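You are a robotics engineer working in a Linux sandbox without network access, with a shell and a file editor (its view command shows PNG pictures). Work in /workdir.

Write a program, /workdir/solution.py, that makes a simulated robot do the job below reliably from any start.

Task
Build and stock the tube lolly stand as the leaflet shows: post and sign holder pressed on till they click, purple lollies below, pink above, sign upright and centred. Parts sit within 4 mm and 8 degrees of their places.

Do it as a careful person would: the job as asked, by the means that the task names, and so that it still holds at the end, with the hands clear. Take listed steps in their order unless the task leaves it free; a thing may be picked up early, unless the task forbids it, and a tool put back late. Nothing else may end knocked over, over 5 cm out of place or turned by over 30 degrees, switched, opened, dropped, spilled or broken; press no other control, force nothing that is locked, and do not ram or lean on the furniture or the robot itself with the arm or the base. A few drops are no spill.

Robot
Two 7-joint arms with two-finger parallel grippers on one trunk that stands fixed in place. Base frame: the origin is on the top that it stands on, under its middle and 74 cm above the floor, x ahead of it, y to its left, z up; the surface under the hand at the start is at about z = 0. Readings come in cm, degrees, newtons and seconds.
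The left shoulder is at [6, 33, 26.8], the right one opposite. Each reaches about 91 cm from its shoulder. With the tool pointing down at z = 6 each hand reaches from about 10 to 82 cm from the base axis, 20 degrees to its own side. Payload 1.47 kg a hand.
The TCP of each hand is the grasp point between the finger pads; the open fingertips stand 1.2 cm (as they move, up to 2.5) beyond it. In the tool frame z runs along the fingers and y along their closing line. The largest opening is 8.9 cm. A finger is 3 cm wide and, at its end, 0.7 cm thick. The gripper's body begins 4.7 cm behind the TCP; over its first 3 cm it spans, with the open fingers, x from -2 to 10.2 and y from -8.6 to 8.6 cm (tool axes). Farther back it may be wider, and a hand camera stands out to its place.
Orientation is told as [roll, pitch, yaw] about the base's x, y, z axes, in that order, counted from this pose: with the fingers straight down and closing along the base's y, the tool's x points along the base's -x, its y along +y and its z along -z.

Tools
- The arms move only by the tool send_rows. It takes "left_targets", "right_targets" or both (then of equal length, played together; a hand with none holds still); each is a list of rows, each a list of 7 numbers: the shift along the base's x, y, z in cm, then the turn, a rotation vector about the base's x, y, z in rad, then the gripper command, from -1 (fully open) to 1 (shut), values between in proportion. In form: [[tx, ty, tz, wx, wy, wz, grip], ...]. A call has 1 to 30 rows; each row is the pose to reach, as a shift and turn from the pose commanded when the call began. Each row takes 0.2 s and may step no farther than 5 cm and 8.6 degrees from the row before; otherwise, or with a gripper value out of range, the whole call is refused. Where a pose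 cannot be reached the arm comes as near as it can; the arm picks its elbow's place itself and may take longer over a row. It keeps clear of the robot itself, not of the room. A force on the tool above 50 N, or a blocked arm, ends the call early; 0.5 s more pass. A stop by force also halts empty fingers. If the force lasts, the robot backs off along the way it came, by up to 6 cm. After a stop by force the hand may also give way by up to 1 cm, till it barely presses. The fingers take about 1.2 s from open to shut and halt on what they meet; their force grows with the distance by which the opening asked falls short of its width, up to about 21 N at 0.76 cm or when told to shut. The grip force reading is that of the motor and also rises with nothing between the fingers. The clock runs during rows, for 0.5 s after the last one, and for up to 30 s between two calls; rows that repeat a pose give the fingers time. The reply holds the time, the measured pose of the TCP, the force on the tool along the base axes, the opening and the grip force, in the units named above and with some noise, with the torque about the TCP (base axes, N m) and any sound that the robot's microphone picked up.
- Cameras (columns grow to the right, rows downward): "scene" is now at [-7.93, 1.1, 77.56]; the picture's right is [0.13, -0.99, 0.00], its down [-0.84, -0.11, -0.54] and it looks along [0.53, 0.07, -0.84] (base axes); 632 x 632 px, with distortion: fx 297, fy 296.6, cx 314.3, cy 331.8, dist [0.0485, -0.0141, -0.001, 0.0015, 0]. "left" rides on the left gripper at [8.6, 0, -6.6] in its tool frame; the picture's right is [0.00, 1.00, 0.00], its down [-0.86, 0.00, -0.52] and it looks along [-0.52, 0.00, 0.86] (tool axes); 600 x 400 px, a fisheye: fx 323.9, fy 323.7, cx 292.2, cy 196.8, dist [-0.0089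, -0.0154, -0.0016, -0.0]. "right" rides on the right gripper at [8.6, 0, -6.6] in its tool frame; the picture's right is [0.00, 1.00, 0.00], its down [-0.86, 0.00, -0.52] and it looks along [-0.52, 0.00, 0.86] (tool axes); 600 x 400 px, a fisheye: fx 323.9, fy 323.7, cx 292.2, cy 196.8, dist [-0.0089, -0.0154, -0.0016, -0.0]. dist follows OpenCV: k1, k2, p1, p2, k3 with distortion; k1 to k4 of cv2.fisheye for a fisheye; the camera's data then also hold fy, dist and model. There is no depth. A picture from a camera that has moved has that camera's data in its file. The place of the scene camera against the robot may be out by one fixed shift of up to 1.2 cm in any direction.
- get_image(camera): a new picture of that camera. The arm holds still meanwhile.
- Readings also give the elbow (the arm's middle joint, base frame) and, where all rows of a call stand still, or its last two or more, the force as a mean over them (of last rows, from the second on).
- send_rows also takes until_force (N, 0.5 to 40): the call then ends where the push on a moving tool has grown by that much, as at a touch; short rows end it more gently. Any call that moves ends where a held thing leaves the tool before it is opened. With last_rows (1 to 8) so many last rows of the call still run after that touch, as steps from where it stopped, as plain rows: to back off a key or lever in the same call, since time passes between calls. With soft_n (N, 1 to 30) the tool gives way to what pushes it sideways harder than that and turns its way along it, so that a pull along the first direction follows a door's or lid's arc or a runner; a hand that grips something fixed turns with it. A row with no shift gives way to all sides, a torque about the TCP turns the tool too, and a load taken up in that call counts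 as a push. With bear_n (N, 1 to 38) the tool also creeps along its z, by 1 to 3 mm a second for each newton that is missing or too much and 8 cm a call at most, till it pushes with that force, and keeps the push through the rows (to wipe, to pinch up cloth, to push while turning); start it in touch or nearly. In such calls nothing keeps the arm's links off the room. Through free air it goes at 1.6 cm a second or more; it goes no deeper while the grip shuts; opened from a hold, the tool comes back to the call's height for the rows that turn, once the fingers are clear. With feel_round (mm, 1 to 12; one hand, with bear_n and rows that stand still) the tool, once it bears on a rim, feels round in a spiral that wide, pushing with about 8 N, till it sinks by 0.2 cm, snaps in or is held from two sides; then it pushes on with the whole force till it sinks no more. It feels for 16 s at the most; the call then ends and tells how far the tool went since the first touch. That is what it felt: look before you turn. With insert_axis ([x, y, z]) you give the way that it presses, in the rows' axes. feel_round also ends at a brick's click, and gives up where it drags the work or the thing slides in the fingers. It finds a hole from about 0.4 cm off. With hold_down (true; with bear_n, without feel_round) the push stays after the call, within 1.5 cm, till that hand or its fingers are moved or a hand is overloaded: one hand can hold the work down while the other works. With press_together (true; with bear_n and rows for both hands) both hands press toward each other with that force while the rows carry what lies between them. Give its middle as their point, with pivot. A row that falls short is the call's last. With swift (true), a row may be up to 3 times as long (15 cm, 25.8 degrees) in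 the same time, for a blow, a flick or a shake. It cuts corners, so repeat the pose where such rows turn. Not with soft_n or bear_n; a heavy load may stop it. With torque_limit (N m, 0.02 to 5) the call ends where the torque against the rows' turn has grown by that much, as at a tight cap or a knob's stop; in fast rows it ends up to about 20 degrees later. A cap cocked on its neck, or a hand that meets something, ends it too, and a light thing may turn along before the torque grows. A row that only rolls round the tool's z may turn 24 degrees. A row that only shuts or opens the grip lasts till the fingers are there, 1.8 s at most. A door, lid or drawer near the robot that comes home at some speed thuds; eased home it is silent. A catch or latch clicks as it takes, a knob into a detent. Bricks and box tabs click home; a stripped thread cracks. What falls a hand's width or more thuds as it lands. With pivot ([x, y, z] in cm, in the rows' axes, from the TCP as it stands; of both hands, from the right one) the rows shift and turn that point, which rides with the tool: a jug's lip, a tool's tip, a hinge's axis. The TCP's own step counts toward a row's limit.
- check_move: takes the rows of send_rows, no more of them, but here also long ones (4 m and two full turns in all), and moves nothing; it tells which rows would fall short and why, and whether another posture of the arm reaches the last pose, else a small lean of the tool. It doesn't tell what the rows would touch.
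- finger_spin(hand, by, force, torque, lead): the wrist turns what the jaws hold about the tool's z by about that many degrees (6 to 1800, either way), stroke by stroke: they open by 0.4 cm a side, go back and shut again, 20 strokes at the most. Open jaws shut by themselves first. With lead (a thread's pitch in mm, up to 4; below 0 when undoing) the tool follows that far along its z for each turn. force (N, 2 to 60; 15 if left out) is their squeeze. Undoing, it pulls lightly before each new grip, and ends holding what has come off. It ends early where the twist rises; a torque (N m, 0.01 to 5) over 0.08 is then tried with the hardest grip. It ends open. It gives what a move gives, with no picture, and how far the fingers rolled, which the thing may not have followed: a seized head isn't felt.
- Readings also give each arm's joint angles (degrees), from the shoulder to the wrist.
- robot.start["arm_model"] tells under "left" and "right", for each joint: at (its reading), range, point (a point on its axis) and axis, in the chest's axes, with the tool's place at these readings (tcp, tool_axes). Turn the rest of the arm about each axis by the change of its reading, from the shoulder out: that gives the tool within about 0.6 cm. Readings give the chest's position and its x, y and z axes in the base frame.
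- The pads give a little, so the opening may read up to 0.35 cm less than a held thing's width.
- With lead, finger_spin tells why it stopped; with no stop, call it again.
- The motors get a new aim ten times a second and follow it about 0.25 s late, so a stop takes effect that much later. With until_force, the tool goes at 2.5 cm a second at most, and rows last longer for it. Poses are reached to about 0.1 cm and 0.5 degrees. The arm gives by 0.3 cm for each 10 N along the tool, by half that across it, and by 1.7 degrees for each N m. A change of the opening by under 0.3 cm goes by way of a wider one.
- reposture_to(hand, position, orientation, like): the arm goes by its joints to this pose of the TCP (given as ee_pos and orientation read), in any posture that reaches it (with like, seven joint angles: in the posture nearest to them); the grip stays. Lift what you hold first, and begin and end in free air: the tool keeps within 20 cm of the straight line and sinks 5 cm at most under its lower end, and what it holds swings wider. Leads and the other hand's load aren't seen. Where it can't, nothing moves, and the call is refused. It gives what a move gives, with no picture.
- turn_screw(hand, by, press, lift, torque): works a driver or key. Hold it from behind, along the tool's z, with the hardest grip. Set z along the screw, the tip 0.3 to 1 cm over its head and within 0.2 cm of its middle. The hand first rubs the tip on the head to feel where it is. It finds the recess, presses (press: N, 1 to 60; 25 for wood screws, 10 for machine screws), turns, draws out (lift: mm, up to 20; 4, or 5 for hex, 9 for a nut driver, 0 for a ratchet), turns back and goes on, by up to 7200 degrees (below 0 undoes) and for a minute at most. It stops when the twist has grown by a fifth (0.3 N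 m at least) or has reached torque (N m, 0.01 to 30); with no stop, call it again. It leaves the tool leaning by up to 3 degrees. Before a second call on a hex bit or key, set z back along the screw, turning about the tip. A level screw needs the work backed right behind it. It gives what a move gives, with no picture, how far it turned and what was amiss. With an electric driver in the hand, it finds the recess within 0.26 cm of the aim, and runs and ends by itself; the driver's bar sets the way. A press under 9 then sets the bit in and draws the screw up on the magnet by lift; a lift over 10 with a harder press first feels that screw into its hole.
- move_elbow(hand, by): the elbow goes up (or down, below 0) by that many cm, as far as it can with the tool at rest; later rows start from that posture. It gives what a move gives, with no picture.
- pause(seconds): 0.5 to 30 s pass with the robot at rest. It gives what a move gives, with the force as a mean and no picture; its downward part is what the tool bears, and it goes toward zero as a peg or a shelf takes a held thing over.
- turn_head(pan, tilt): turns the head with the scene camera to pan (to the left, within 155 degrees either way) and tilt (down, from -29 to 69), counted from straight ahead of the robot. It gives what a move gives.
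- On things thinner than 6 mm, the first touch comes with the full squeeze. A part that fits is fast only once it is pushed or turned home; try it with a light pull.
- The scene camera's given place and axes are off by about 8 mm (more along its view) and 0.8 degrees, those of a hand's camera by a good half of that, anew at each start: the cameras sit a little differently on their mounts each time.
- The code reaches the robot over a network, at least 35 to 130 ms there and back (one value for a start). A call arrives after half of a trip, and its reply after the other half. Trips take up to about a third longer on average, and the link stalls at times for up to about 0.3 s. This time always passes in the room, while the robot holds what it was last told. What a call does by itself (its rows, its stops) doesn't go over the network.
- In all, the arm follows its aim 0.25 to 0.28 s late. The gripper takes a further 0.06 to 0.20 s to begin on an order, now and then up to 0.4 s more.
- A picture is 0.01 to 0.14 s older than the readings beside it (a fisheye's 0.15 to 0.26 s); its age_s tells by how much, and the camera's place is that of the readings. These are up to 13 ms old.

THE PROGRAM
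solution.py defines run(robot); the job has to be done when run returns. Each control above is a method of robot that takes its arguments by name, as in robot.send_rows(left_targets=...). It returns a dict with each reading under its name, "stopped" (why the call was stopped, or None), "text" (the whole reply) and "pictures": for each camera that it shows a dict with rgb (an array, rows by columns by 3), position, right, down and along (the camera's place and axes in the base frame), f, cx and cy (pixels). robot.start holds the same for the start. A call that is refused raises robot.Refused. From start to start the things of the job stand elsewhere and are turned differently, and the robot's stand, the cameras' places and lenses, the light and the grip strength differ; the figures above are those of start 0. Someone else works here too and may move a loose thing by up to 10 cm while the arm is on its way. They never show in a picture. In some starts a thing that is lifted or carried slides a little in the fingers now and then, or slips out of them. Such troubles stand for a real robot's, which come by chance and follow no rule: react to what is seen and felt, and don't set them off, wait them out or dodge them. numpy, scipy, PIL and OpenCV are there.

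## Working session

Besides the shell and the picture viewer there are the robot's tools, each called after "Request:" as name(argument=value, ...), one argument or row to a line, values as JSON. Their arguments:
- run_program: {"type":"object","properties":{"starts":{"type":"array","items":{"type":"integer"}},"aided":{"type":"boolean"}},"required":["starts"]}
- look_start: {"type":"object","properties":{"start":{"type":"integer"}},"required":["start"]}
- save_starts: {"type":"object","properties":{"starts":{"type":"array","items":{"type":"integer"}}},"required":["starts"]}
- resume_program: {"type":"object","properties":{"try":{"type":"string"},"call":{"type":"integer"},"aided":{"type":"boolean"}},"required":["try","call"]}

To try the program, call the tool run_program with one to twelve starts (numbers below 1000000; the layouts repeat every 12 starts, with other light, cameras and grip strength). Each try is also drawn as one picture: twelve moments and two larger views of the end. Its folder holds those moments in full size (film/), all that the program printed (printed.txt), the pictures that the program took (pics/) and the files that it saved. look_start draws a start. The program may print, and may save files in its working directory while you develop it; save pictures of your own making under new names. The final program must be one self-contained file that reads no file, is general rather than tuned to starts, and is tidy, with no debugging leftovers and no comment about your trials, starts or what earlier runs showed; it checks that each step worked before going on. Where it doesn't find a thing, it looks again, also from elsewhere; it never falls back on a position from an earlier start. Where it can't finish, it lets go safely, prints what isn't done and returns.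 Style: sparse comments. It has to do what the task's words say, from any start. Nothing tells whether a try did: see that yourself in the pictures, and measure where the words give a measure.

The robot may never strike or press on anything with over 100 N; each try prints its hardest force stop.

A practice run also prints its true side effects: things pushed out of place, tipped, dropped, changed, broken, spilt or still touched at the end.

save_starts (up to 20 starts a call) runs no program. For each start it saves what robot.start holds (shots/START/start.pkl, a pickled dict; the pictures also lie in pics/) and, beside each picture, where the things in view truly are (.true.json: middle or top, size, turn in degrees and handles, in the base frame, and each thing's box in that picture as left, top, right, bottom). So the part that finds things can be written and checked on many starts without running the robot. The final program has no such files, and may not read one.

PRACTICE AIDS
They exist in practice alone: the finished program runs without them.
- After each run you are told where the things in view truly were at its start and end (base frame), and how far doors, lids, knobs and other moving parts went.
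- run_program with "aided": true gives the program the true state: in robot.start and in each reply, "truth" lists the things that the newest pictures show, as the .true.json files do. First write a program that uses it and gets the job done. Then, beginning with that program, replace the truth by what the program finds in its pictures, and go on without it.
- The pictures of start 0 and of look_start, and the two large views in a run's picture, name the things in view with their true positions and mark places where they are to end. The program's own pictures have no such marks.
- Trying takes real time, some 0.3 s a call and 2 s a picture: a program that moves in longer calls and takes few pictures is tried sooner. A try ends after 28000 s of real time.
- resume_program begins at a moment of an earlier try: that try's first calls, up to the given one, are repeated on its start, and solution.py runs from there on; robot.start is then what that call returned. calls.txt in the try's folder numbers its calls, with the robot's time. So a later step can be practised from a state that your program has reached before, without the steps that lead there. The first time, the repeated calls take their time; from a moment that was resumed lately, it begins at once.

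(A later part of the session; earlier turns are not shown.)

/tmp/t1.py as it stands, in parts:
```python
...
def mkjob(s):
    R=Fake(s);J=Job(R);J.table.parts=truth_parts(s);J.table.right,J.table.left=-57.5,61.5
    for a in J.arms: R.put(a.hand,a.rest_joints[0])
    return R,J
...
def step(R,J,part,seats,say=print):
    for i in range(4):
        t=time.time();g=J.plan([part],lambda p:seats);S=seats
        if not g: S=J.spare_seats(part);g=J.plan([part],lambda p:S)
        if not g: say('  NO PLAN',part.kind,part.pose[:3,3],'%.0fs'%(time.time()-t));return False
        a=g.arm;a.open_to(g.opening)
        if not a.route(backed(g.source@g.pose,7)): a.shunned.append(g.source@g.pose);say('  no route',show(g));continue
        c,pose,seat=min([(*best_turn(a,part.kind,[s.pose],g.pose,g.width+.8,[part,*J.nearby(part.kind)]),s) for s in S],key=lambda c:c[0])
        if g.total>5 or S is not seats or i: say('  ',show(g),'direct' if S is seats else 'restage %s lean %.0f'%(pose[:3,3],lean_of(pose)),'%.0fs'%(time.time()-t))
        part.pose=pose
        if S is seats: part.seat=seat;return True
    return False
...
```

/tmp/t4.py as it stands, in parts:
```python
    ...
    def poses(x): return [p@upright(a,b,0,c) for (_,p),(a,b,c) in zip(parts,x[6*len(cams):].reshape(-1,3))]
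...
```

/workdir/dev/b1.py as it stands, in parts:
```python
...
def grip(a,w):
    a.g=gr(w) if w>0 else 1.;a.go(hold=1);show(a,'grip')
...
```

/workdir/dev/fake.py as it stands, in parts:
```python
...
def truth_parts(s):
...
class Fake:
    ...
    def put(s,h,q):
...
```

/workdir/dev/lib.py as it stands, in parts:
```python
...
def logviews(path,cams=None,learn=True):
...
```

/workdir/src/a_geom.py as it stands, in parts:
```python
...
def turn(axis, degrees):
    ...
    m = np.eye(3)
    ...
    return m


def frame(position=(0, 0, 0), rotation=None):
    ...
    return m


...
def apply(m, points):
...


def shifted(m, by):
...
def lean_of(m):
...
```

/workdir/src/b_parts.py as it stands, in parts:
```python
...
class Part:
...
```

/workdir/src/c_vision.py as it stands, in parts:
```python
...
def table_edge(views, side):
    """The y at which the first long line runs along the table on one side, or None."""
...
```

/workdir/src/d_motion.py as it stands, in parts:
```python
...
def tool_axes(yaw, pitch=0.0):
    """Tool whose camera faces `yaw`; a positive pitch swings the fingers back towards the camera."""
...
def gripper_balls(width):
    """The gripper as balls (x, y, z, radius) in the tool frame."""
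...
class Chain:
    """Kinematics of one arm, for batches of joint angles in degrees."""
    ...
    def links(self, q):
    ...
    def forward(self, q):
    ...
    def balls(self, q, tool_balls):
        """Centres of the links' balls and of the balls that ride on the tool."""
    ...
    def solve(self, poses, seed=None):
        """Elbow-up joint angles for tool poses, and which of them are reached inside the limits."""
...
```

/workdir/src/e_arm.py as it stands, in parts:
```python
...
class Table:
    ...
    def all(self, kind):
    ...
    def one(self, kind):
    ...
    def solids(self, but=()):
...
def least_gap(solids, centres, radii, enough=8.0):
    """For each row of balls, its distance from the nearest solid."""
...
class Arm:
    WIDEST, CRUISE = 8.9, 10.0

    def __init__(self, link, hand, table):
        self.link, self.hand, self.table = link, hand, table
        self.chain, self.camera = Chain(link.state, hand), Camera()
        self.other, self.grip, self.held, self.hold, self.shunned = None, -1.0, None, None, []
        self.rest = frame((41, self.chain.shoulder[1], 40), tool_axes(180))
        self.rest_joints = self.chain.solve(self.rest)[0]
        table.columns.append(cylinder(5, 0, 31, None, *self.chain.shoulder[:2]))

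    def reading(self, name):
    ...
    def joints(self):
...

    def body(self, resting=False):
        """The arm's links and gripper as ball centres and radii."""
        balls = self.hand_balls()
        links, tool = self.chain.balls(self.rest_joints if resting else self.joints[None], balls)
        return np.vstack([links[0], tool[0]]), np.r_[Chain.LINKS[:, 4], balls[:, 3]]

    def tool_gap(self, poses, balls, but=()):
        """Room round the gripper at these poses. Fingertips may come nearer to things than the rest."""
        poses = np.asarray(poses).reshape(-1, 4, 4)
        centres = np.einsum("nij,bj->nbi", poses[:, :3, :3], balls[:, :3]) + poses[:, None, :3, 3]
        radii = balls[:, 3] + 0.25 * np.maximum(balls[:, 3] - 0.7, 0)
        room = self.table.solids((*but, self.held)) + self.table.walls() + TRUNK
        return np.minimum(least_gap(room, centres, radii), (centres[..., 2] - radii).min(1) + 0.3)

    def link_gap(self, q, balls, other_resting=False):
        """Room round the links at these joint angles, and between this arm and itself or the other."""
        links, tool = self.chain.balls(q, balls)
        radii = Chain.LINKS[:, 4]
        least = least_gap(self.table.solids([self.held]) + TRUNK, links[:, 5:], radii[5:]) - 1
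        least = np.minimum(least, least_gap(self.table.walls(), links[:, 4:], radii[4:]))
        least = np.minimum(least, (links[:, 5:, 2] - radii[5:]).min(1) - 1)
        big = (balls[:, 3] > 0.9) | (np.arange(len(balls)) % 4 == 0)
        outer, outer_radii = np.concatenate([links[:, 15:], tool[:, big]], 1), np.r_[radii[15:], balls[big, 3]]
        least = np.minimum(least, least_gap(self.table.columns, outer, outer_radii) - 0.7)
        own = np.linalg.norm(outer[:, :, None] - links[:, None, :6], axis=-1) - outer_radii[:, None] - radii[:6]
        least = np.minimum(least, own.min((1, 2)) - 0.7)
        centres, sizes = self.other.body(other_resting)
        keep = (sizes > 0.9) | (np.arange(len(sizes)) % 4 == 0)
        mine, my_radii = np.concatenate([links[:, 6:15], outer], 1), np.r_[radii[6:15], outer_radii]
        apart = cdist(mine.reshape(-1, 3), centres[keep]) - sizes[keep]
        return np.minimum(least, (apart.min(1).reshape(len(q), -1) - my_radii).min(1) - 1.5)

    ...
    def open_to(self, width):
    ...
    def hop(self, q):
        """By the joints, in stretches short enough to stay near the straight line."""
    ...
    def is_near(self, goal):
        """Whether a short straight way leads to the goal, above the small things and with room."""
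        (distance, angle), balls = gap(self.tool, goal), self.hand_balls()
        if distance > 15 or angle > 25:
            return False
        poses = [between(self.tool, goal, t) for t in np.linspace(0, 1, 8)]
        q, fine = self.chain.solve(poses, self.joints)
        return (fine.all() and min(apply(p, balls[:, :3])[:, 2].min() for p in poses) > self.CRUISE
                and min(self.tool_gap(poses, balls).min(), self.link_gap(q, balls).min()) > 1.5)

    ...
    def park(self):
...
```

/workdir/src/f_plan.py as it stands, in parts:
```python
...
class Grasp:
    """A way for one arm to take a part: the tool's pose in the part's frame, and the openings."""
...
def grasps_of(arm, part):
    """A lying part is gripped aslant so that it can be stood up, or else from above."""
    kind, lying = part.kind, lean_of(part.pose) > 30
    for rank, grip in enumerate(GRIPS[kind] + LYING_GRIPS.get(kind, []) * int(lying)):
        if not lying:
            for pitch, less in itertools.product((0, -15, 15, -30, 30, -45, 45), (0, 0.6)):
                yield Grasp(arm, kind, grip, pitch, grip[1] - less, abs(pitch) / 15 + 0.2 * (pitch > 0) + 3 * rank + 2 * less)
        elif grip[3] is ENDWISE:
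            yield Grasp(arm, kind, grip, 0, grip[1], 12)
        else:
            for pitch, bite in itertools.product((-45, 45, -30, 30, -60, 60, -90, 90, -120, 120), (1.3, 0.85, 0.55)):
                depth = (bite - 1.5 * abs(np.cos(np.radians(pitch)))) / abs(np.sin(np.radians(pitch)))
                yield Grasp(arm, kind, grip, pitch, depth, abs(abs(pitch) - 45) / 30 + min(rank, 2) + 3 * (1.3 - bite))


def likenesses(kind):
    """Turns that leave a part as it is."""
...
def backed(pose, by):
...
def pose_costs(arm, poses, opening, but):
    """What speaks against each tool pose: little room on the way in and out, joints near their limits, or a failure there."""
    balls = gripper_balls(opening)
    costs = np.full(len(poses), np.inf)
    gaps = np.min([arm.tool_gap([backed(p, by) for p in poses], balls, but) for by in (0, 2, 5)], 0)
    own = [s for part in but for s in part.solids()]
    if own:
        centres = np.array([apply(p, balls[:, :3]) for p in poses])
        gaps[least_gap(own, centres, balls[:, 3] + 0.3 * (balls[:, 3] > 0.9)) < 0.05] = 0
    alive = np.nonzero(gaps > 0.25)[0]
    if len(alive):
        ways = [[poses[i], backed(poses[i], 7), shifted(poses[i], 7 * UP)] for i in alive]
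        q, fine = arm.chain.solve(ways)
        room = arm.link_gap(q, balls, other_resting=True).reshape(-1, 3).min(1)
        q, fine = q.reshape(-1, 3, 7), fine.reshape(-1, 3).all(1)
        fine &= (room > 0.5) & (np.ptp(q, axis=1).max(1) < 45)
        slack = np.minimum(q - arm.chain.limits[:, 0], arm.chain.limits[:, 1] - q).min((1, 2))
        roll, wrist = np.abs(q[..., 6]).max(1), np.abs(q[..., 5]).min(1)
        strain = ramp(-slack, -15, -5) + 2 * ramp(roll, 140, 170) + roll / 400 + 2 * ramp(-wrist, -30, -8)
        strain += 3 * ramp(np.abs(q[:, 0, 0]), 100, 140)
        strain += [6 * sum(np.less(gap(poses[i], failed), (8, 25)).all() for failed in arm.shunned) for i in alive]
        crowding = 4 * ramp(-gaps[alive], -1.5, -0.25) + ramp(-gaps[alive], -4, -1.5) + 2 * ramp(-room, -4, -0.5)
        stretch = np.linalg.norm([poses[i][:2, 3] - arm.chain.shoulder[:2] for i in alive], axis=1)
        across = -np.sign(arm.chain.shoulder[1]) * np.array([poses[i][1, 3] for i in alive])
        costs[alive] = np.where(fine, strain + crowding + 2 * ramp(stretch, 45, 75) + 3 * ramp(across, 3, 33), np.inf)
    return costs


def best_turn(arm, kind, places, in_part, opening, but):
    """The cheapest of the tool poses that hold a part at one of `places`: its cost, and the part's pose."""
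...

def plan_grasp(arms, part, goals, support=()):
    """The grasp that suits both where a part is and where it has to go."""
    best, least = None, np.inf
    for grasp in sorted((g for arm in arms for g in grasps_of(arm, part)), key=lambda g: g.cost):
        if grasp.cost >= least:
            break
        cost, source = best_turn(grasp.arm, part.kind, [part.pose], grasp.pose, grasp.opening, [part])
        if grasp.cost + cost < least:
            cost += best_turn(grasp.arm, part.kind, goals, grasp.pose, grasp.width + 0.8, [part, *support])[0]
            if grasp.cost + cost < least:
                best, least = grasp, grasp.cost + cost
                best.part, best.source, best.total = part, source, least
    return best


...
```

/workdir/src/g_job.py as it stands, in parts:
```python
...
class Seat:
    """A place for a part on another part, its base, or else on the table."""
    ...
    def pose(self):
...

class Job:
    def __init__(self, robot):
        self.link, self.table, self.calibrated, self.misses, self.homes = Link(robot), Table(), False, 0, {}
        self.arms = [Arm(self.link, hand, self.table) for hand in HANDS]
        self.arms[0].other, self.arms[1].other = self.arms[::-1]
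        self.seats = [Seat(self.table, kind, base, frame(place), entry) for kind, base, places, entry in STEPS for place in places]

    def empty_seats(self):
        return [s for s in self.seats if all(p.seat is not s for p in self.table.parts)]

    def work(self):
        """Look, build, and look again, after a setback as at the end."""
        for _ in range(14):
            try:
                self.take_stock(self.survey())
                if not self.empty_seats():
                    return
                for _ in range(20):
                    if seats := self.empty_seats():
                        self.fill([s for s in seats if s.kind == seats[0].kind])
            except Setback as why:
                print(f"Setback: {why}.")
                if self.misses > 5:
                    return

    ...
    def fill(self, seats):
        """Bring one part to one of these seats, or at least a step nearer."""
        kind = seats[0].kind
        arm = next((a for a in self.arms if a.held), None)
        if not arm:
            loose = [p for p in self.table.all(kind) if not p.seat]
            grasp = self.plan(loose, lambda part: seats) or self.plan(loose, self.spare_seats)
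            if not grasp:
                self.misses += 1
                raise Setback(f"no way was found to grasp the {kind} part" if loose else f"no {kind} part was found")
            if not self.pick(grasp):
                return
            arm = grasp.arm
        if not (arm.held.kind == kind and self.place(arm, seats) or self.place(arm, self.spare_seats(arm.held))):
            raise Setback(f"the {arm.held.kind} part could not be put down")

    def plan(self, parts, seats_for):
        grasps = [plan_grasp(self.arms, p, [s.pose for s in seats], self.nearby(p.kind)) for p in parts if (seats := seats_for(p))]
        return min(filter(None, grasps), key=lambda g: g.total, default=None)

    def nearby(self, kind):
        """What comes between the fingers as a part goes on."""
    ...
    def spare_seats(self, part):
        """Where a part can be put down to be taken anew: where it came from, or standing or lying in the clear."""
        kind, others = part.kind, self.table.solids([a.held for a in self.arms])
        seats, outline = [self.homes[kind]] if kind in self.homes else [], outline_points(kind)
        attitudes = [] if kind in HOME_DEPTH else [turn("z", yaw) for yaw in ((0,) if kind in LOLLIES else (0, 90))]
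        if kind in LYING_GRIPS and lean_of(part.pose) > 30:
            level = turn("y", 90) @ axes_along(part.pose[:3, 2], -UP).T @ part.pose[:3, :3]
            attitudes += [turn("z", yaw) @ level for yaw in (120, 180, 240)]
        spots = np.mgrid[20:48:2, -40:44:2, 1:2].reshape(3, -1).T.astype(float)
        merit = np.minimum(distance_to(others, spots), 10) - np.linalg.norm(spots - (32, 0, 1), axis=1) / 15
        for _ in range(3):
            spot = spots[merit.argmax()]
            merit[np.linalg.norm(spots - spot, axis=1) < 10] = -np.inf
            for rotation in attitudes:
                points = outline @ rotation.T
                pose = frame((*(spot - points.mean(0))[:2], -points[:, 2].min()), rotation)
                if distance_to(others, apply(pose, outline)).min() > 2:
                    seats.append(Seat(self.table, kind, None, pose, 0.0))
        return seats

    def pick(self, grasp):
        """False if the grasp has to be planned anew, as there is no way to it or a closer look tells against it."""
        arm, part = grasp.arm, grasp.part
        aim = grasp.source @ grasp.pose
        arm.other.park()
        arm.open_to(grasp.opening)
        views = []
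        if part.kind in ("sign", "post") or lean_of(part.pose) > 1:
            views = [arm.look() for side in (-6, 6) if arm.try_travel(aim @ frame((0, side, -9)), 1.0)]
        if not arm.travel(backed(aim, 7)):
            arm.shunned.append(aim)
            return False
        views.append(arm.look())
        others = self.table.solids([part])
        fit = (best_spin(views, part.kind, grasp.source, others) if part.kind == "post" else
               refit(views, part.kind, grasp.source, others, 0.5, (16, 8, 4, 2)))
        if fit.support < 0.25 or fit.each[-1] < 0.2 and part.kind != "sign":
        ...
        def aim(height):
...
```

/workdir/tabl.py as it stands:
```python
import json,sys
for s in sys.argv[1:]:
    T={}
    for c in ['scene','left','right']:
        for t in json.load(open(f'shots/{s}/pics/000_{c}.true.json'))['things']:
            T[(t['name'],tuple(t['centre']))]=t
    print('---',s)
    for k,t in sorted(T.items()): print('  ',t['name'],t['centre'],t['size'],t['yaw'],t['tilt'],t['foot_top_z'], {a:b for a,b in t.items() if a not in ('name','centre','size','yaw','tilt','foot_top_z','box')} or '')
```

```bash
cd /workdir && cat > /tmp/t11.py <<'E'
__name__='x';exec(open('/tmp/t1.py').read())
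R,J=mkjob(1);part=J.table.one('holder');print(part.pose)
part.pose=frame((34,-15,.8),turn('z',180)@turn('y',90)@turn('z',90));J.table.parts=[part,J.table.one('foot')]
a=J.arms[1]
for g in grasps_of(a,part):
    P=[part.pose@l@g.pose for l in likenesses('holder')];P=max(P,key=lambda p:-p[2,2])
    if P[2,2]>-.3 or g.width not in (4.,1.2) or abs(P[2,1])>.1: continue
    b=gripper_balls(g.opening);c=apply(P,b[:,:3])
    print(g.width,'cost %.1f'%g.cost,'pitch %.0f'%lean_of(g.pose@frame(rotation=TOOL_DOWN)),'camz %.1f'%P[2,0],'gap',a.tool_gap([P],b,[part]),b[(c[:,2]-b[:,3]).argmin()],'own',least_gap(part.solids(),c[None],b[:,3]+.3*(b[:,3]>.9)),pose_costs(a,[P],g.opening,[part]))
R,J=mkjob(7);part=min(J.table.all('purple'),key=lambda p:abs(p.pose[1,3]-25.6))
for a in J.arms:
  for pitch in (-75,-60,-45,-30,30,45,60,75):
    g=Grasp(a,'purple',GRIPS['purple'][0],pitch,1.3,0);P=[part.pose@l@g.pose for l in likenesses('purple')];b=gripper_balls(g.opening)
    q,f=a.chain.solve(P);tg=a.tool_gap(P,b,[part]);lg=a.link_gap(q,b,True);ok=f&(tg>.25)
    print(a.hand,pitch,'ok',ok.sum(),'best link gap',lg[ok].max() if ok.any() else None,pose_costs(a,P,g.opening,[part]).min())
E
python3 /tmp/t11.py
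```

```text
[[-1.    0.   -0.07 23.87]
 [ 0.07  0.03 -1.   -0.11]
 [ 0.   -1.   -0.03  0.94]
 [ 0.    0.    0.    1.  ]]
4.0 cost 1.0 pitch 45 camz 0.7 gap [0.06] [-1.2   3.15  1.81  0.36] own [0.79] [inf]
4.0 cost 2.4 pitch 45 camz 0.7 gap [0.51] [-1.2   3.15  1.81  0.36] own [0.79] [inf]
4.0 cost 3.2 pitch 45 camz 0.7 gap [0.81] [-1.2   3.15  1.81  0.36] own [0.84] [inf]
4.0 cost 1.0 pitch 45 camz -0.7 gap [-0.75] [ 9.  -0.8 -7.8  2.1] own [0.79] [inf]
4.0 cost 2.4 pitch 45 camz -0.7 gap [-0.3] [ 9.  -0.8 -7.8  2.1] own [0.79] [inf]
4.0 cost 3.2 pitch 45 camz -0.7 gap [0.] [ 9.  -0.8 -7.8  2.1] own [0.84] [inf]
4.0 cost 1.5 pitch 30 camz 0.9 gap [-0.01] [-1.2   3.15  1.81  0.36] own [0.79] [inf]
4.0 cost 2.9 pitch 30 camz 0.9 gap [0.44] [-1.2   3.15  1.81  0.36] own [0.86] [inf]
4.0 cost 3.8 pitch 30 camz 0.9 gap [0.74] [-1.2   3.15  1.81  0.36] own [1.17] [inf]
4.0 cost 1.5 pitch 30 camz -0.9 gap [-4.05] [ 9.  -0.8 -7.8  2.1] own [0.79] [inf]
4.0 cost 2.9 pitch 30 camz -0.9 gap [-3.6] [ 9.  -0.8 -7.8  2.1] own [0.86] [inf]
4.0 cost 3.8 pitch 30 camz -0.9 gap [-3.3] [ 9.  -0.8 -7.8  2.1] own [1.17] [inf]
4.0 cost 1.5 pitch 60 camz 0.5 gap [0.09] [-1.2   3.15  1.81  0.36] own [0.79] [inf]
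4.0 cost 2.9 pitch 60 camz 0.5 gap [0.54] [-1.2   3.15  1.81  0.36] own [0.79] [inf]
4.0 cost 3.8 pitch 60 camz 0.5 gap [0.84] [-1.2   3.15  1.81  0.36] own [0.79] [inf]
4.0 cost 1.5 pitch 60 camz -0.5 gap [0.09] [ 1.2  -3.15  1.81  0.36] own [0.79] [inf]
4.0 cost 2.9 pitch 60 camz -0.5 gap [0.54] [ 1.2  -3.15  1.81  0.36] own [0.79] [inf]
4.0 cost 3.8 pitch 60 camz -0.5 gap [0.84] [ 1.2  -3.15  1.81  0.36] own [0.79] [inf]
4.0 cost 2.5 pitch 90 camz 0.0 gap [0.02] [-1.2   3.15  1.81  0.36] own [0.77] [inf]
4.0 cost 3.9 pitch 90 camz 0.0 gap [0.47] [-1.2   3.15  1.81  0.36] own [0.79] [5.52]
4.0 cost 4.8 pitch 90 camz 0.0 gap [0.77] [-1.2   3.15  1.81  0.36] own [0.79] [4.48]
4.0 cost 2.5 pitch 90 camz 0.0 gap [0.02] [-1.2  -3.15  1.81  0.36] own [0.77] [inf]
4.0 cost 3.9 pitch 90 camz 0.0 gap [0.47] [-1.2  -3.15  1.81  0.36] own [0.79] [5.77]
4.0 cost 4.8 pitch 90 camz 0.0 gap [0.77] [-1.2  -3.15  1.81  0.36] own [0.79] [4.73]
4.0 cost 3.5 pitch 120 camz -0.5 gap [0.09] [1.2  3.15 1.81 0.36] own [0.79] [inf]
4.0 cost 4.8 pitch 120 camz -0.5 gap [0.54] [1.2  3.15 1.81 0.36] own [0.79] [4.12]
4.0 cost 5.8 pitch 120 camz -0.5 gap [0.84] [1.2  3.15 1.81 0.36] own [0.79] [3.16]
4.0 cost 3.5 pitch 120 camz 0.5 gap [0.09] [-1.2  -3.15  1.81  0.36] own [0.79] [inf]
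4.0 cost 4.8 pitch 120 camz 0.5 gap [0.54] [-1.2  -3.15  1.81  0.36] own [0.79] [6.52]
4.0 cost 5.8 pitch 120 camz 0.5 gap [0.84] [-1.2  -3.15  1.81  0.36] own [0.79] [5.54]
1.2 cost 2.0 pitch 45 camz 0.7 gap [-0.09] [-1.2   1.75  2.13  0.36] own [-0.39] [inf]
1.2 cost 3.4 pitch 45 camz 0.7 gap [0.36] [-1.2   1.75  2.13  0.36] own [-0.54] [inf]
1.2 cost 4.2 pitch 45 camz 0.7 gap [0.66] [-1.2   1.75  2.13  0.36] own [-0.47] [inf]
1.2 cost 2.0 pitch 45 camz -0.7 gap [-0.68] [ 9.  -0.8 -7.8  2.1] own [-0.39] [inf]
1.2 cost 3.4 pitch 45 camz -0.7 gap [-0.23] [ 9.  -0.8 -7.8  2.1] own [-0.54] [inf]
1.2 cost 4.2 pitch 45 camz -0.7 gap [0.07] [ 9.  -0.8 -7.8  2.1] own [-0.47] [inf]
1.2 cost 2.5 pitch 30 camz 0.9 gap [-0.12] [-1.2   1.75  2.13  0.36] own [-0.63] [inf]
1.2 cost 3.9 pitch 30 camz 0.9 gap [0.33] [-1.2   1.75  2.13  0.36] own [-0.63] [inf]
1.2 cost 4.8 pitch 30 camz 0.9 gap [0.63] [-1.2   1.75  2.13  0.36] own [-0.61] [inf]
1.2 cost 2.5 pitch 30 camz -0.9 gap [-4.] [ 9.  -0.8 -7.8  2.1] own [-0.63] [inf]
1.2 cost 3.9 pitch 30 camz -0.9 gap [-3.55] [ 9.  -0.8 -7.8  2.1] own [-0.63] [inf]
1.2 cost 4.8 pitch 30 camz -0.9 gap [-3.25] [ 9.  -0.8 -7.8  2.1] own [-0.61] [inf]
1.2 cost 2.5 pitch 60 camz 0.5 gap [-0.09] [-1.2   1.75  2.13  0.36] own [-0.12] [inf]
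1.2 cost 3.9 pitch 60 camz 0.5 gap [0.36] [-1.2   1.75  2.13  0.36] own [-0.27] [inf]
1.2 cost 4.8 pitch 60 camz 0.5 gap [0.66] [-1.2   1.75  2.13  0.36] own [-0.09] [inf]
1.2 cost 2.5 pitch 60 camz -0.5 gap [-0.09] [ 1.2  -1.75  2.13  0.36] own [-0.12] [inf]
1.2 cost 3.9 pitch 60 camz -0.5 gap [0.36] [ 1.2  -1.75  2.13  0.36] own [-0.27] [inf]
1.2 cost 4.8 pitch 60 camz -0.5 gap [0.66] [ 1.2  -1.75  2.13  0.36] own [-0.09] [inf]
1.2 cost 3.5 pitch 90 camz 0.0 gap [-0.2] [-1.2   1.75  2.13  0.36] own [0.27] [inf]
1.2 cost 4.8 pitch 90 camz 0.0 gap [0.25] [-1.2   1.75  2.13  0.36] own [0.3] [5.93]
1.2 cost 5.8 pitch 90 camz 0.0 gap [0.55] [-1.2   1.75  2.13  0.36] own [0.34] [4.9]
1.2 cost 3.5 pitch 90 camz 0.0 gap [-0.2] [-1.2  -1.75  2.13  0.36] own [0.27] [inf]
1.2 cost 4.8 pitch 90 camz 0.0 gap [0.25] [-1.2  -1.75  2.13  0.36] own [0.3] [6.41]
1.2 cost 5.8 pitch 90 camz 0.0 gap [0.55] [-1.2  -1.75  2.13  0.36] own [0.34] [5.38]
1.2 cost 4.5 pitch 120 camz -0.5 gap [-0.09] [1.2  1.75 2.13 0.36] own [0.37] [inf]
1.2 cost 5.8 pitch 120 camz -0.5 gap [0.36] [1.2  1.75 2.13 0.36] own [0.42] [4.71]
1.2 cost 6.8 pitch 120 camz -0.5 gap [0.66] [1.2  1.75 2.13 0.36] own [0.44] [3.75]
1.2 cost 4.5 pitch 120 camz 0.5 gap [-0.09] [-1.2  -1.75  2.13  0.36] own [0.37] [inf]
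1.2 cost 5.8 pitch 120 camz 0.5 gap [0.36] [-1.2  -1.75  2.13  0.36] own [0.42] [7.21]
1.2 cost 6.8 pitch 120 camz 0.5 gap [0.66] [-1.2  -1.75  2.13  0.36] own [0.44] [6.23]
left -75 ok 0 best link gap None inf
left -60 ok 8 best link gap 0.40513778224404096 inf
left -45 ok 2 best link gap 0.16014476748442308 inf
left -30 ok 0 best link gap None inf
left 30 ok 0 best link gap None inf
left 45 ok 1 best link gap -0.48315826183973354 inf
left 60 ok 0 best link gap None inf
left 75 ok 0 best link gap None inf
right -75 ok 0 best link gap None inf
right -60 ok 8 best link gap 0.41335255295451834 inf
right -45 ok 8 best link gap 0.16014452086642328 inf
right -30 ok 12 best link gap -2.4097638911180717 inf
right 30 ok 12 best link gap -2.4097638902100407 inf
right 45 ok 8 best link gap -0.7254983091122944 inf
right 60 ok 7 best link gap -0.5911263697825553 inf
right 75 ok 6 best link gap -3.793432393321586 inf
```

```bash
cd /workdir && cat > /tmp/t12.py <<'E'
__name__='x';exec(open('/tmp/t1.py').read())
R,J=mkjob(1);part=J.table.one('holder');J.table.parts=[part,J.table.one('foot'),J.table.one('leaflet')]
for a in J.arms:
  for pitch in (45,30,60,-60):
    g=Grasp(a,'holder',GRIPS['holder'][1],pitch,-.3,0)
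    print(a.hand,pitch,'goal',best_turn(a,'holder',[J.table.one('foot').pose@frame((0,0,15.06))],g.pose,4.8,[part])[0])
    for xy in ((24,-15),(34,-15),(44,-15),(30,25),(40,-35)):
        c=[]
        for yaw in range(0,360,30):
            part.pose=frame((*xy,.8),turn('z',yaw)@turn('y',90)@turn('z',90))@frame((0,0,-4));c.append(best_turn(a,'holder',[part.pose],g.pose,g.opening,[part])[0])
        if pitch==45: print('   ',xy,np.round(c,1))
E
python3 /tmp/t12.py; python3 - <<'E'
exec(open('/workdir/dev/lib.py').read())
for s in range(12):
    V=logviews('006_start%d'%s);print(s,table_edge(V,-1),table_edge(V,1),end=' | ')
E
```

```text
left 45 goal 0.24400401374810485
    (24, -15) [inf inf inf inf inf inf inf inf inf inf inf inf]
    (34, -15) [inf inf inf inf inf inf inf inf inf inf inf inf]
    (44, -15) [inf inf inf inf inf inf inf inf inf inf inf inf]
    (30, 25) [inf inf inf inf inf inf inf inf inf inf inf inf]
    (40, -35) [inf inf inf inf inf inf inf inf inf inf inf inf]
left 30 goal 0.18544059148453101
left 60 goal 0.30026093488914585
left -60 goal 0.18393160420299218
right 45 goal 0.8221697097445588
    (24, -15) [inf inf inf inf inf inf inf inf inf inf inf inf]
    (34, -15) [inf inf inf inf inf inf inf inf inf inf inf inf]
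    (44, -15) [inf inf inf inf inf inf inf inf inf inf inf inf]
    (30, 25) [inf inf inf inf inf inf inf inf inf inf inf inf]
    (40, -35) [inf inf inf inf inf inf inf inf inf inf inf inf]
right 30 goal 0.7922690216381458
right 60 goal 0.8514287734360544
right -60 goal 0.7081669071873964
0 -51.5 66.5 | 1 -51.5 66.0 | 2 -46.5 70.5 | 3 -57.5 61.5 | 4 -57.5 61.5 | 5 -52.5 66.5 | 6 -51.0 66.5 | 7 -52.5 66.0 | 8 -62.5 56.5 | 9 -57.5 62.0 | 10 -52.0 66.5 | 11 -52.0 66.0 | 
```

```bash
cd /workdir && cat > /tmp/t12.py <<'E'
__name__='x';exec(open('/tmp/t1.py').read())
R,J=mkjob(1);part=J.table.one('holder');J.table.parts=[part,J.table.one('foot'),J.table.one('leaflet')]
a=J.arms[1];g=Grasp(a,'holder',GRIPS['holder'][1],45,-.3,0);b=gripper_balls(g.opening)
for yaw in range(0,360,30):
    part.pose=frame((40,-30,.8),turn('z',yaw)@turn('y',90)@turn('z',90))@frame((0,0,-4))
    P=max([part.pose@l@g.pose for l in likenesses('holder')],key=lambda p:-p[2,2])
    q,f=a.chain.solve([P,backed(P,7),shifted(P,7*UP)]);links,tool=a.chain.balls(q,b)
    print(yaw,P[:3,2],P[:3,0],f,q[0],a.link_gap(q,b,True),a.tool_gap([backed(P,k) for k in (0,2,5)],b,[part]),(links[0,5:,2]-Chain.LINKS[5:,4]).min())
print(a.chain.limits)
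E
python3 /tmp/t12.py
```

```text
0 [-0.71 -0.   -0.71] [ 0.71 -0.   -0.71] [ True  True  True] [ 3.08 39.13  0.   99.75  2.18 86.08  2.03] [-2.15 -7.1  -2.15] [-0.3   1.12 -0.68] 13.220208978623653
30 [-0.61 -0.35 -0.71] [ 0.61  0.35 -0.71] [ True  True  True] [ 14.69  37.19   0.   103.38 -10.83  83.51  -9.72] [ 0.98 -3.31  0.98] [-0.3   1.12  2.04] 13.220151064954038
60 [-0.35 -0.61 -0.71] [ 0.35  0.61 -0.71] [ True  True  True] [ 25.31  30.25   0.   116.17 -24.69  74.48 -19.07] [1.07 0.65 4.14] [-0.3   1.12  1.88] 13.220232019432324
90 [ 0.   -0.71 -0.71] [ 0.    0.71 -0.71] [ True  True  True] [ 33.41  20.21   0.   133.95 -41.87  62.18 -24.29] [7. 7. 7.] [-0.3   1.12  3.24] 13.22032553565025
120 [ 0.35 -0.61 -0.71] [-0.35  0.61 -0.71] [ True  True  True] [ 36.1    8.64   0.   152.67 -67.05  49.78 -24.66] [7. 7. 7.] [-0.3   1.12  3.24] 13.220336747621275
150 [ 0.61 -0.35 -0.71] [-0.61  0.35 -0.71] [ True False  True] [  27.67   -2.74    0.    167.97 -107.23   38.73  -20.15] [ 4.54 -0.15  1.21] [-0.3   1.12  3.24] 13.220248554066476
180 [ 0.71 -0.   -0.71] [-0.71  0.   -0.71] [False False False] [  15.06   39.47    0.    180.42   10.65  -83.99 -170.36] [-3.94 -8.1  -3.92] [-0.3   1.12  3.24] 9.64466322245943
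210 [ 0.61  0.35 -0.71] [-0.61 -0.35 -0.71] [ True False False] [-11.44  -5.68   0.   171.1  125.6   35.14  16.82] [ 5.77 -0.6   3.26] [-0.3   1.12  3.24] 13.220530021927154
240 [ 0.35  0.61 -0.71] [-0.35 -0.61 -0.71] [ True  True  True] [-24.8    4.66   0.   158.44  78.43  45.96  23.73] [ 2.48 -1.81  2.48] [-0.3   1.12  3.24] 13.220769854276725
270 [ 0.    0.71 -0.71] [-0.   -0.71 -0.71] [ True  True  True] [-25.03  16.43   0.   140.31  49.15  57.89  24.97] [-0.65 -5.6  -0.65] [-0.3   1.12  0.82] 13.22081853580741
300 [-0.35  0.61 -0.71] [ 0.35 -0.61 -0.71] [ True  True  True] [-18.32  27.14   0.   121.78  29.92  70.55  21.34] [ 2.48 -1.81  2.48] [-0.3   1.12  3.24] 13.220680900802314
330 [-0.61  0.35 -0.71] [ 0.61 -0.35 -0.71] [ True  True  True] [ -8.34  35.33   0.   106.84  15.32  81.06  13.25] [ 0.98 -3.31  0.98] [-0.3   1.12  2.04] 13.220427933111438
[[-175.  175.]
 [-116.  118.]
 [-175.  175.]
 [  -3.  181.]
 [-175.  175.]
 [ -95.  178.]
 [-175.  175.]]
```

```bash
cd /workdir && python3 - <<'E'
p='src/f_plan.py';s=open(p).read()
s=s.replace('''            for pitch, less in itertools.product((0, -15, 15, -30, 30, -45, 45), (0, 0.6)):
                yield Grasp(arm, kind, grip, pitch, grip[1] - less, abs(pitch) / 15 + 0.2 * (pitch > 0) + 3 * rank + 2 * less)
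''','''            for pitch in (0, -15, 15, -30, 30, -45, 45, -60, 60):
                for less in (0, 0.6, 1.2)[:2 + (abs(pitch) > 40)]:
                    yield Grasp(arm, kind, grip, pitch, grip[1] - less, abs(pitch) / 15 + 0.2 * (pitch > 0) + 3 * rank + 2 * less)
''')
a=s.index('    gaps = np.min([arm.tool_gap([backed(p, by)');b=s.index('    if len(alive):')
s=s[:a]+'''    gaps = np.array([8.0 * (p[2, 2] < -0.2) for p in poses])
    own = [s for part in but for s in part.solids()]
    for by in (0, 2, 5):
        alive = np.nonzero(gaps > 0.25)[0]
        if len(alive):
            gaps[alive] = np.minimum(gaps[alive], arm.tool_gap([backed(poses[i], by) for i in alive], balls, but))
    alive = [i for i in np.nonzero(gaps > 0.25)[0]
             if least_gap(own, apply(poses[i], balls[:, :3])[None], balls[:, 3] + 0.3 * (balls[:, 3] > 0.9))[0] > 0.05]
'''+s[b:]
s=s.replace('''def plan_grasp(arms, part, goals, support=()):
    """The grasp that suits both where a part is and where it has to go."""
    best, least = None, np.inf
''','''def plan_grasp(arms, part, goals, support=(), least=np.inf):
    """The grasp that suits both where a part is and where it has to go, if there is one that costs less than `least`."""
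    best = None
''')
open(p,'w').write(s)
p='src/g_job.py';s=open(p).read()
s=s.replace("attitudes += [turn(\"z\", yaw) @ level for yaw in (120, 180, 240)]","attitudes += [turn(\"z\", yaw) @ level for yaw in range(0, 360, 60)]")
s=s.replace('''                    seats.append(Seat(self.table, kind, None, pose, 0.0))
        return seats
''','''                    seats.append(Seat(self.table, kind, None, pose, 0.0))
        goals = [s.pose for s in self.empty_seats() if s.kind == kind and self.table.all(s.base)]
        return [s for s in seats if goals and plan_grasp(self.arms, Part(kind, s.pose), goals, self.nearby(kind), 7)] or seats
''')
s=s.replace('''            grasp = self.plan(loose, lambda part: seats) or self.plan(loose, self.spare_seats)
            if not grasp:
                self.misses += 1
''','''            grasp = self.plan(loose, lambda part: seats)
            if not grasp:
                self.misses += 1
                grasp = self.misses < self.PATIENCE and self.plan(loose, self.spare_seats)
            if not grasp:
''')
s=s.replace("if self.misses > 5:","if self.misses >= self.PATIENCE:")
s=s.replace('''class Job:
''','''class Job:
    PATIENCE = 8

''')
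s=s.replace('''        grasps = [plan_grasp(self.arms, p, [s.pose for s in seats], self.nearby(p.kind)) for p in parts if (seats := seats_for(p))]
        return min(filter(None, grasps), key=lambda g: g.total, default=None)
''','''        best = None
        for part in parts:
            if goals := [s.pose for s in seats_for(part)]:
                best = plan_grasp(self.arms, part, goals, self.nearby(part.kind), best.total if best else np.inf) or best
        return best
''')
open(p,'w').write(s)
E
sed -i 's/-57.5,61.5/-62.5,66/' /tmp/t1.py; timeout 500 python3 /tmp/t1.py 1 7
```

```text
-- 1
  NO PLAN holder [23.87 -0.11  0.94] 43s
-- 7
  NO PLAN purple [ 9.9 25.6  0. ] 16s
   holder [26.34  5.23  1.09] right cost 8.1 pitch 60 w 1.2 direct 5s
```

```bash
cd /workdir && cat > /tmp/t11.py <<'E'
__name__='x';exec(open('/tmp/t1.py').read())
R,J=mkjob(1);part=J.table.one('holder')
for seat in J.seats[:6]:
    p=[p for p in J.table.all(seat.kind) if not p.seat][0];p.pose,p.seat=seat.pose,seat
S=J.spare_seats(part);print([(s.pose[:3,3],s.pose[:3,2]) for s in S])
for a in J.arms:
    for g in grasps_of(a,part):
        c=best_turn(a,'holder',[part.pose],g.pose,g.opening,[part])[0]
        if np.isfinite(c): print(a.hand,g.width,'%.1f'%g.cost,g.pose[:3,3],'%.1f'%c)
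R,J=mkjob(7);part=min(J.table.all('purple'),key=lambda p:abs(p.pose[1,3]-25.6))
for a in J.arms:
  for pitch in (-60,-45,45,60):
    g=Grasp(a,'purple',GRIPS['purple'][0],pitch,.1,0);P=[part.pose@l@g.pose for l in likenesses('purple')];b=gripper_balls(g.opening)
    for yaw,p in zip(range(0,360,15),P):
        W=[p,backed(p,7),shifted(p,7*UP)];q,f=a.chain.solve(W);tg=a.tool_gap([backed(p,k) for k in (0,2,5)],b,[part]);lg=a.link_gap(q,b,True)
        if f[0] and tg.min()>.25 and lg[0]>0: print(a.hand,pitch,p[:3,2],f,tg,lg,np.ptp(q,axis=0).max())
E
timeout 550 python3 /tmp/t11.py
```

```text
[(array([20.  , 23.99, -0.  ]), array([0., 0., 1.])), (array([20.01, 24.  , -0.  ]), array([0., 0., 1.])), (array([ 40.  , -14.01,  -0.  ]), array([0., 0., 1.])), (array([ 40.01, -14.  ,  -0.  ]), array([0., 0., 1.])), (array([30.  , 21.99, -0.  ]), array([0., 0., 1.])), (array([30.01, 22.  , -0.  ]), array([0., 0., 1.]))]
left 4.0 4.8 [-0.   -1.97  5.76] 6.5
left 4.0 5.8 [-0.   -2.27  5.59] 6.3
left 4.0 4.8 [0.   1.97 5.76] 6.5
left 4.0 5.8 [0.   2.27 5.59] 5.8
left 1.2 5.8 [-0.   -1.94  3.9 ] 5.5
left 1.2 5.8 [-0.   -2.06  2.71] 6.3
left 1.2 6.8 [-0.   -2.36  2.54] 5.6
left 1.2 5.8 [0.   2.06 2.71] 6.4
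left 1.2 6.8 [0.   2.36 2.54] 5.7
right 4.0 4.8 [-0.   -1.97  5.76] 4.3
right 4.0 5.8 [-0.   -2.27  5.59] 4.1
right 4.0 4.8 [0.   1.97 5.76] 7.2
right 4.0 5.8 [0.   2.27 5.59] 6.4
right 1.2 5.8 [-0.   -1.94  3.9 ] 5.1
right 1.2 5.8 [-0.   -2.06  2.71] 4.6
right 1.2 6.8 [-0.   -2.36  2.54] 3.8
right 1.2 5.8 [0.   2.06 2.71] 7.5
right 1.2 6.8 [0.   2.36 2.54] 6.7
left -60 [ 0.58  0.64 -0.5 ] [ True  True  True] [1.75 2.75 1.68] [ 0.16 -1.03 -0.33] 17.19720286473856
left -60 [ 0.18  0.85 -0.5 ] [ True  True  True] [0.93 1.58 1.16] [ 0.08 -3.8   1.44] 16.05242641793359
left -45 [ 0.47  0.53 -0.71] [ True  True  True] [3.88 4.92 4.62] [ 0.31 -0.74  0.31] 18.68710877118049
left -45 [ 0.32  0.63 -0.71] [ True  True  True] [2.   3.28 3.4 ] [ 0.76 -2.91  0.76] 17.979059131274084
right -60 [ 0.18  0.85 -0.5 ] [ True  True  True] [0.93 1.58 1.16] [0.09 0.12 0.38] 13.920899810243021
right -45 [ 0.47  0.53 -0.71] [ True  True  True] [3.88 4.92 4.62] [ 0.31 -2.64 -4.07] 14.30054348243192
right -45 [ 0.32  0.63 -0.71] [ True  True  True] [2.   3.28 3.4 ] [ 0.76 -2.89 -3.19] 20.873476700617317
```

```bash
cd /workdir && python3 - <<'E'
p='src/e_arm.py';s=open(p).read()
s=s.replace('''    def tool_gap(self, poses, balls, but=()):
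        """Room round the gripper at these poses. Fingertips may come nearer to things than the rest."""''','''    def tool_gap(self, poses, balls, but=(), floor=-0.3):
        """Room round the gripper at these poses. Fingertips may come nearer to things than the rest."""''')
s=s.replace("(centres[..., 2] - radii).min(1) + 0.3)","(centres[..., 2] - radii).min(1) - floor)")
open(p,'w').write(s)
p='src/f_plan.py';s=open(p).read()
s=s.replace('''    gaps = np.array([8.0 * (p[2, 2] < -0.2) for p in poses])
''','''    gaps = np.array([8.0 * (p[2, 2] < -0.2 and (apply(p, balls[:, :3])[:, 2] - 1.25 * balls[:, 3]).min() > -0.05) for p in poses])
''')
s=s.replace("for i in alive], balls, but))","for i in alive], balls, but, -8))")
open(p,'w').write(s)
E
python3 - <<'E'
import json,numpy as np
rows=[]
exec(open('/workdir/dev/lib.py').read());exec(open('/workdir/dev/fake.py').read())
for s in range(12):
    for p in truth_parts(s):
        if p.kind in ('purple','pink','holder','post','sign','tier'):
            d=[np.hypot(p.pose[0,3]-6,p.pose[1,3]-y) for y in (33,-33)]+[np.hypot(*p.pose[:2,3])]
            if min(d)<15: print(s,p.kind,p.pose[:2,3],np.round(d,1))
E
cat > /tmp/t13.py <<'E'
__name__='x';exec(open('/tmp/t1.py').read())
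R,J=mkjob(3);foot=J.table.one('foot');part=J.table.all('purple')[0];J.table.parts=[foot,J.table.one('leaflet'),part]
for twisted in (0,1):
  if twisted: J.arms[0].rest_joints=np.array([[160,0,-160,85,0,95,0.]]);print(J.arms[0].chain.forward(J.arms[0].rest_joints)[0][:3,3])
  for r in (8,9.5,12):
    out=[]
    for ang in range(-120,121,30):
        part.pose=frame((6,33,0)+r*turn('z',ang)[:,0]);g=plan_grasp(J.arms,part,[J.seats[0].pose],(),14)
        out.append('%s%2.0f/%4.1f'%(g.arm.hand[0],lean_of(g.pose@frame(rotation=TOOL_DOWN)),g.total) if g else '   --   ')
    print(r,*out,flush=True)
E
timeout 550 python3 /tmp/t13.py
```

```text
1 purple [13.8 43.5] [13.1 76.9 45.6]
1 purple [ 6.8 12.1] [20.9 45.1 13.9]
2 purple [12.8 24.4] [11.  57.8 27.6]
2 pink [14.5  0.4] [33.7 34.5 14.5]
4 pink [  6.3 -22.3] [55.3 10.7 23.2]
5 purple [ 8.8 19.1] [14.2 52.2 21. ]
5 holder [10.4 -5.2] [38.5 28.1 11.6]
6 purple [13.2 25.9] [10.1 59.3 29.1]
6 pink [10.8 -2.9] [36.2 30.5 11.2]
7 sign [13.3  2.7] [31.2 36.4 13.6]
7 purple [ 9.9 25.6] [ 8.4 58.7 27.4]
9 purple [16.4 36.4] [10.9 70.2 39.9]
9 purple [ 8.1 43.8] [11.  76.8 44.5]
9 post [13.   4.2] [29.6 37.9 13.7]
11 tier [14.6 21.5] [14.4 55.2 26. ]
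8 l45/ 7.4 l45/ 5.4 l45/ 5.1 l45/ 5.1 l45/ 5.1 l45/ 5.1 l45/ 5.1 l30/ 5.9 l30/ 7.4
9.5 l30/ 5.2 l30/ 4.0 l30/ 4.0 l30/ 4.0 l30/ 4.0 l30/ 4.0 l30/ 4.0 l30/ 4.3 l30/ 4.7
12 l30/ 3.5 l30/ 3.1 l30/ 2.7 l30/ 2.7 l30/ 2.6 l30/ 2.7 l30/ 2.7 l30/ 3.1 l30/ 4.0
[52.3  33.01 42.1 ]
8 l45/ 7.4 l45/ 5.4 l45/ 5.1 l45/ 5.1 l45/ 5.1 l45/ 5.1 l45/ 5.1 l30/ 5.9 l30/ 7.4
9.5 l30/ 5.2 l30/ 4.0 l30/ 4.0 l30/ 4.0 l30/ 4.0 l30/ 4.0 l30/ 4.0 l30/ 4.3 l30/ 4.7
12 l30/ 3.5 l30/ 3.1 l30/ 2.7 l30/ 2.7 l30/ 2.6 l30/ 2.7 l30/ 2.7 l30/ 3.1 l30/ 4.0
```

```bash
cd /workdir && python3 - <<'E'
exec(open('/workdir/dev/lib.py').read());exec(open('/workdir/dev/fake.py').read())
for s in range(12):
    R=Fake(s);print(s,R.C['left'].shoulder,R.C['right'].shoulder,R.start['chest position'])
E
python3 tabl.py 7 | cut -c1-90; grep -n "def __init__" -A3 src/e_arm.py | head -20
```

```text
0 [ 6.  33.  26.8] [  6.  -33.   26.8] [0.0, 0.0, 26.8]
1 [ 6.02 33.   26.82] [  6.02 -33.    26.82] [0.02, 0.0, 26.82]
2 [ 6.   32.99 26.79] [  6.   -33.01  26.79] [-0.0, -0.01, 26.79]
3 [ 5.99 33.   26.78] [  5.99 -33.    26.78] [-0.01, 0.0, 26.78]
4 [ 6.01 33.   26.8 ] [  6.01 -33.    26.8 ] [0.01, -0.0, 26.8]
5 [ 6.01 33.01 26.79] [  6.01 -32.99  26.79] [0.01, 0.01, 26.79]
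6 [ 6.01 33.01 26.79] [  6.01 -32.99  26.79] [0.01, 0.01, 26.79]
7 [ 6.   32.99 26.8 ] [  6.   -33.01  26.8 ] [-0.0, -0.01, 26.8]
8 [ 6.01 32.99 26.8 ] [  6.01 -33.01  26.8 ] [0.01, -0.01, 26.8]
9 [ 5.99 33.   26.78] [  5.99 -33.    26.78] [-0.01, 0.0, 26.78]
10 [ 6.   33.   26.81] [  6.   -33.    26.81] [-0.0, -0.0, 26.81]
11 [ 6.02 32.99 26.79] [  6.02 -33.01  26.79] [0.02, -0.01, 26.79]
--- 7
   grape lolly tray [35.8, 39.4, 1.1] [13.5, 14.0, 2.2] -91.0 0 [0.0, 2.2] 
   leaflet [61.0, 4.2, 13.3] [42.0, 19.3, 26.5] -90.0 0 [0.0, 26.5] 
   pink tube lolly [14.9, -13.5, 4.0] [2.2, 2.2, 8.0] -56.0 0 [0.0, 8.0] 
   pink tube lolly [20.8, -11.9, 4.0] [2.2, 2.2, 8.0] 109.0 0 [0.0, 8.0] 
   pink tube lolly [27.2, 1.0, 4.0] [2.2, 2.2, 8.0] 80.0 0 [0.0, 8.0] 
   pink tube lolly [27.4, -12.5, 4.0] [2.2, 2.2, 8.0] -94.0 0 [0.0, 8.0] 
   purple tube lolly [9.9, 25.6, 4.0] [2.2, 2.2, 8.0] -162.0 0 [0.0, 8.0] 
   purple tube lolly [32.0, 54.0, 4.0] [2.2, 2.2, 8.0] -80.0 0 [0.0, 8.0] 
   purple tube lolly [39.2, 38.0, 4.4] [2.2, 2.2, 8.0] 35.0 0 [0.4, 8.4] 
   purple tube lolly [51.6, 37.8, 4.0] [2.2, 2.2, 8.0] 59.0 0 [0.0, 8.0] 
   sign holder [24.3, 8.5, 1.7] [4.0, 1.6, 7.8] -58.0 81 [-0.9, 4.3] 
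   stand post [16.8, 20.1, 8.2] [2.7, 2.7, 14.7] -60.0 0 [0.8, 15.5] 
   stand sign [13.3, 2.7, 5.1] [11.0, 0.3, 9.0] -98.0 0 [0.6, 9.6] 
   strawberry lolly tray [33.0, -25.0, 1.1] [13.5, 14.0, 2.2] -90.0 0 [0.0, 2.2] 
   upper tier [38.0, 22.4, 1.2] [11.4, 11.4, 2.4] 177.0 0 [0.0, 2.4] 
   weighted stand foot [39.5, 4.4, 1.9] [17.2, 17.2, 3.8] -3.0 0 [0.0, 3.8] 
12:    def __init__(self):
13-        self.parts, self.columns = [Part("unseen", np.eye(4))], []
14-        self.right, self.left, self.back = -47.5, 55.0, 66.0
15-
--
58:    def __init__(self, robot):
59-        self.robot, self.state, self.snaps = robot, robot.start, 0
60-
61-    def call(self, name, **arguments):
--
75:    def __init__(self, link, hand, table):
76-        self.link, self.hand, self.table = link, hand, table
77-        self.chain, self.camera = Chain(link.state, hand), Camera()
78-        self.other, self.grip, self.held, self.hold, self.shunned = None, -1.0, None, None, []
```

```bash
cd /workdir && python3 - <<'E'
p='src/e_arm.py';s=open(p).read()
s=s.replace('''    WIDEST, CRUISE = 8.9, 10.0
''','''    WIDEST, CRUISE = 8.9, 10.0
    TUCKED = np.array([160.0, 0, -160, 80, 0, 115, 0])  # a rest with the shoulder's bulge turned outward
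''')
s=s.replace('''        self.rest_joints = self.chain.solve(self.rest)[0]
''','')
s=s.replace('''    def body(self, resting=False):''','''    def body(self, tucked=False):''')
s=s.replace("self.chain.balls(self.rest_joints if resting else self.joints[None], balls)","self.chain.balls((self.TUCKED if tucked else self.joints)[None], balls)")
s=s.replace("other_resting","other_tucked")
s=s.replace("if distance > 15 or angle > 25:","if distance > 15 or angle > 25 or abs(self.joints[2]) > 45:")
open(p,'w').write(s)
p='src/f_plan.py';s=open(p).read()
s=s.replace("other_resting","other_tucked")
open(p,'w').write(s)
p='src/g_job.py';s=open(p).read()
s=s.replace('''        arm.other.park()
        arm.open_to(grasp.opening)
''','''        arm.other.park()
        if np.linalg.norm(aim[:2, 3] - arm.other.chain.shoulder[:2]) < 24:
            arm.other.hop(Arm.TUCKED)
        arm.open_to(grasp.opening)
''')
open(p,'w').write(s)
s=open('/tmp/t1.py').read()
s=s.replace("a.rest_joints[0]","a.chain.solve(a.rest)[0][0]").replace("a=g.arm;a.open_to(g.opening)","a=g.arm;a.open_to(g.opening);R.put(a.hand,a.chain.solve(a.rest)[0][0]);R.put(a.other.hand,Arm.TUCKED)")
open('/tmp/t1.py','w').write(s)
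E
python3 - <<'E'
exec(open('/workdir/dev/lib.py').read());exec(open('/workdir/dev/fake.py').read())
R=Fake(0)
for h,C in R.C.items():
    q0=C.solve(frame((41,C.shoulder[1],40),tool_axes(180)))[0][0];print(C.forward(np.linspace(q0,Arm.TUCKED,6))[:,:3,3].round(0).tolist())
E
(timeout 500 python3 /tmp/t1.py 1 >/tmp/o1 2>&1 &);timeout 500 python3 /tmp/t1.py 7 4 0; cat /tmp/o1
```

```text
[[41.0, 33.0, 40.0], [42.0, 34.0, 39.0], [44.0, 35.0, 37.0], [45.0, 35.0, 36.0], [46.0, 34.0, 38.0], [45.0, 33.0, 44.0]]
[[41.0, -33.0, 40.0], [42.0, -34.0, 39.0], [44.0, -35.0, 37.0], [45.0, -35.0, 36.0], [46.0, -34.0, 38.0], [45.0, -33.0, 44.0]]
-- 7
  NO PLAN purple [ 9.9 25.6  0. ] 13s
   holder [26.34  5.23  1.09] right cost 6.7 pitch 60 w 1.4 direct 4s
-- 4
   pink [  6.3 -22.3   0. ] right cost 6.2 pitch 30 w 2.1 direct 7s
-- 0
-- 1
   holder [23.87 -0.11  0.94] left cost 10.8 pitch 90 w 1.2 restage [27.93 18.42  0.8 ] lean 90 44s
   holder [27.93 18.42  0.8 ] left cost 4.6 pitch 60 w 4.0 direct 2s
```

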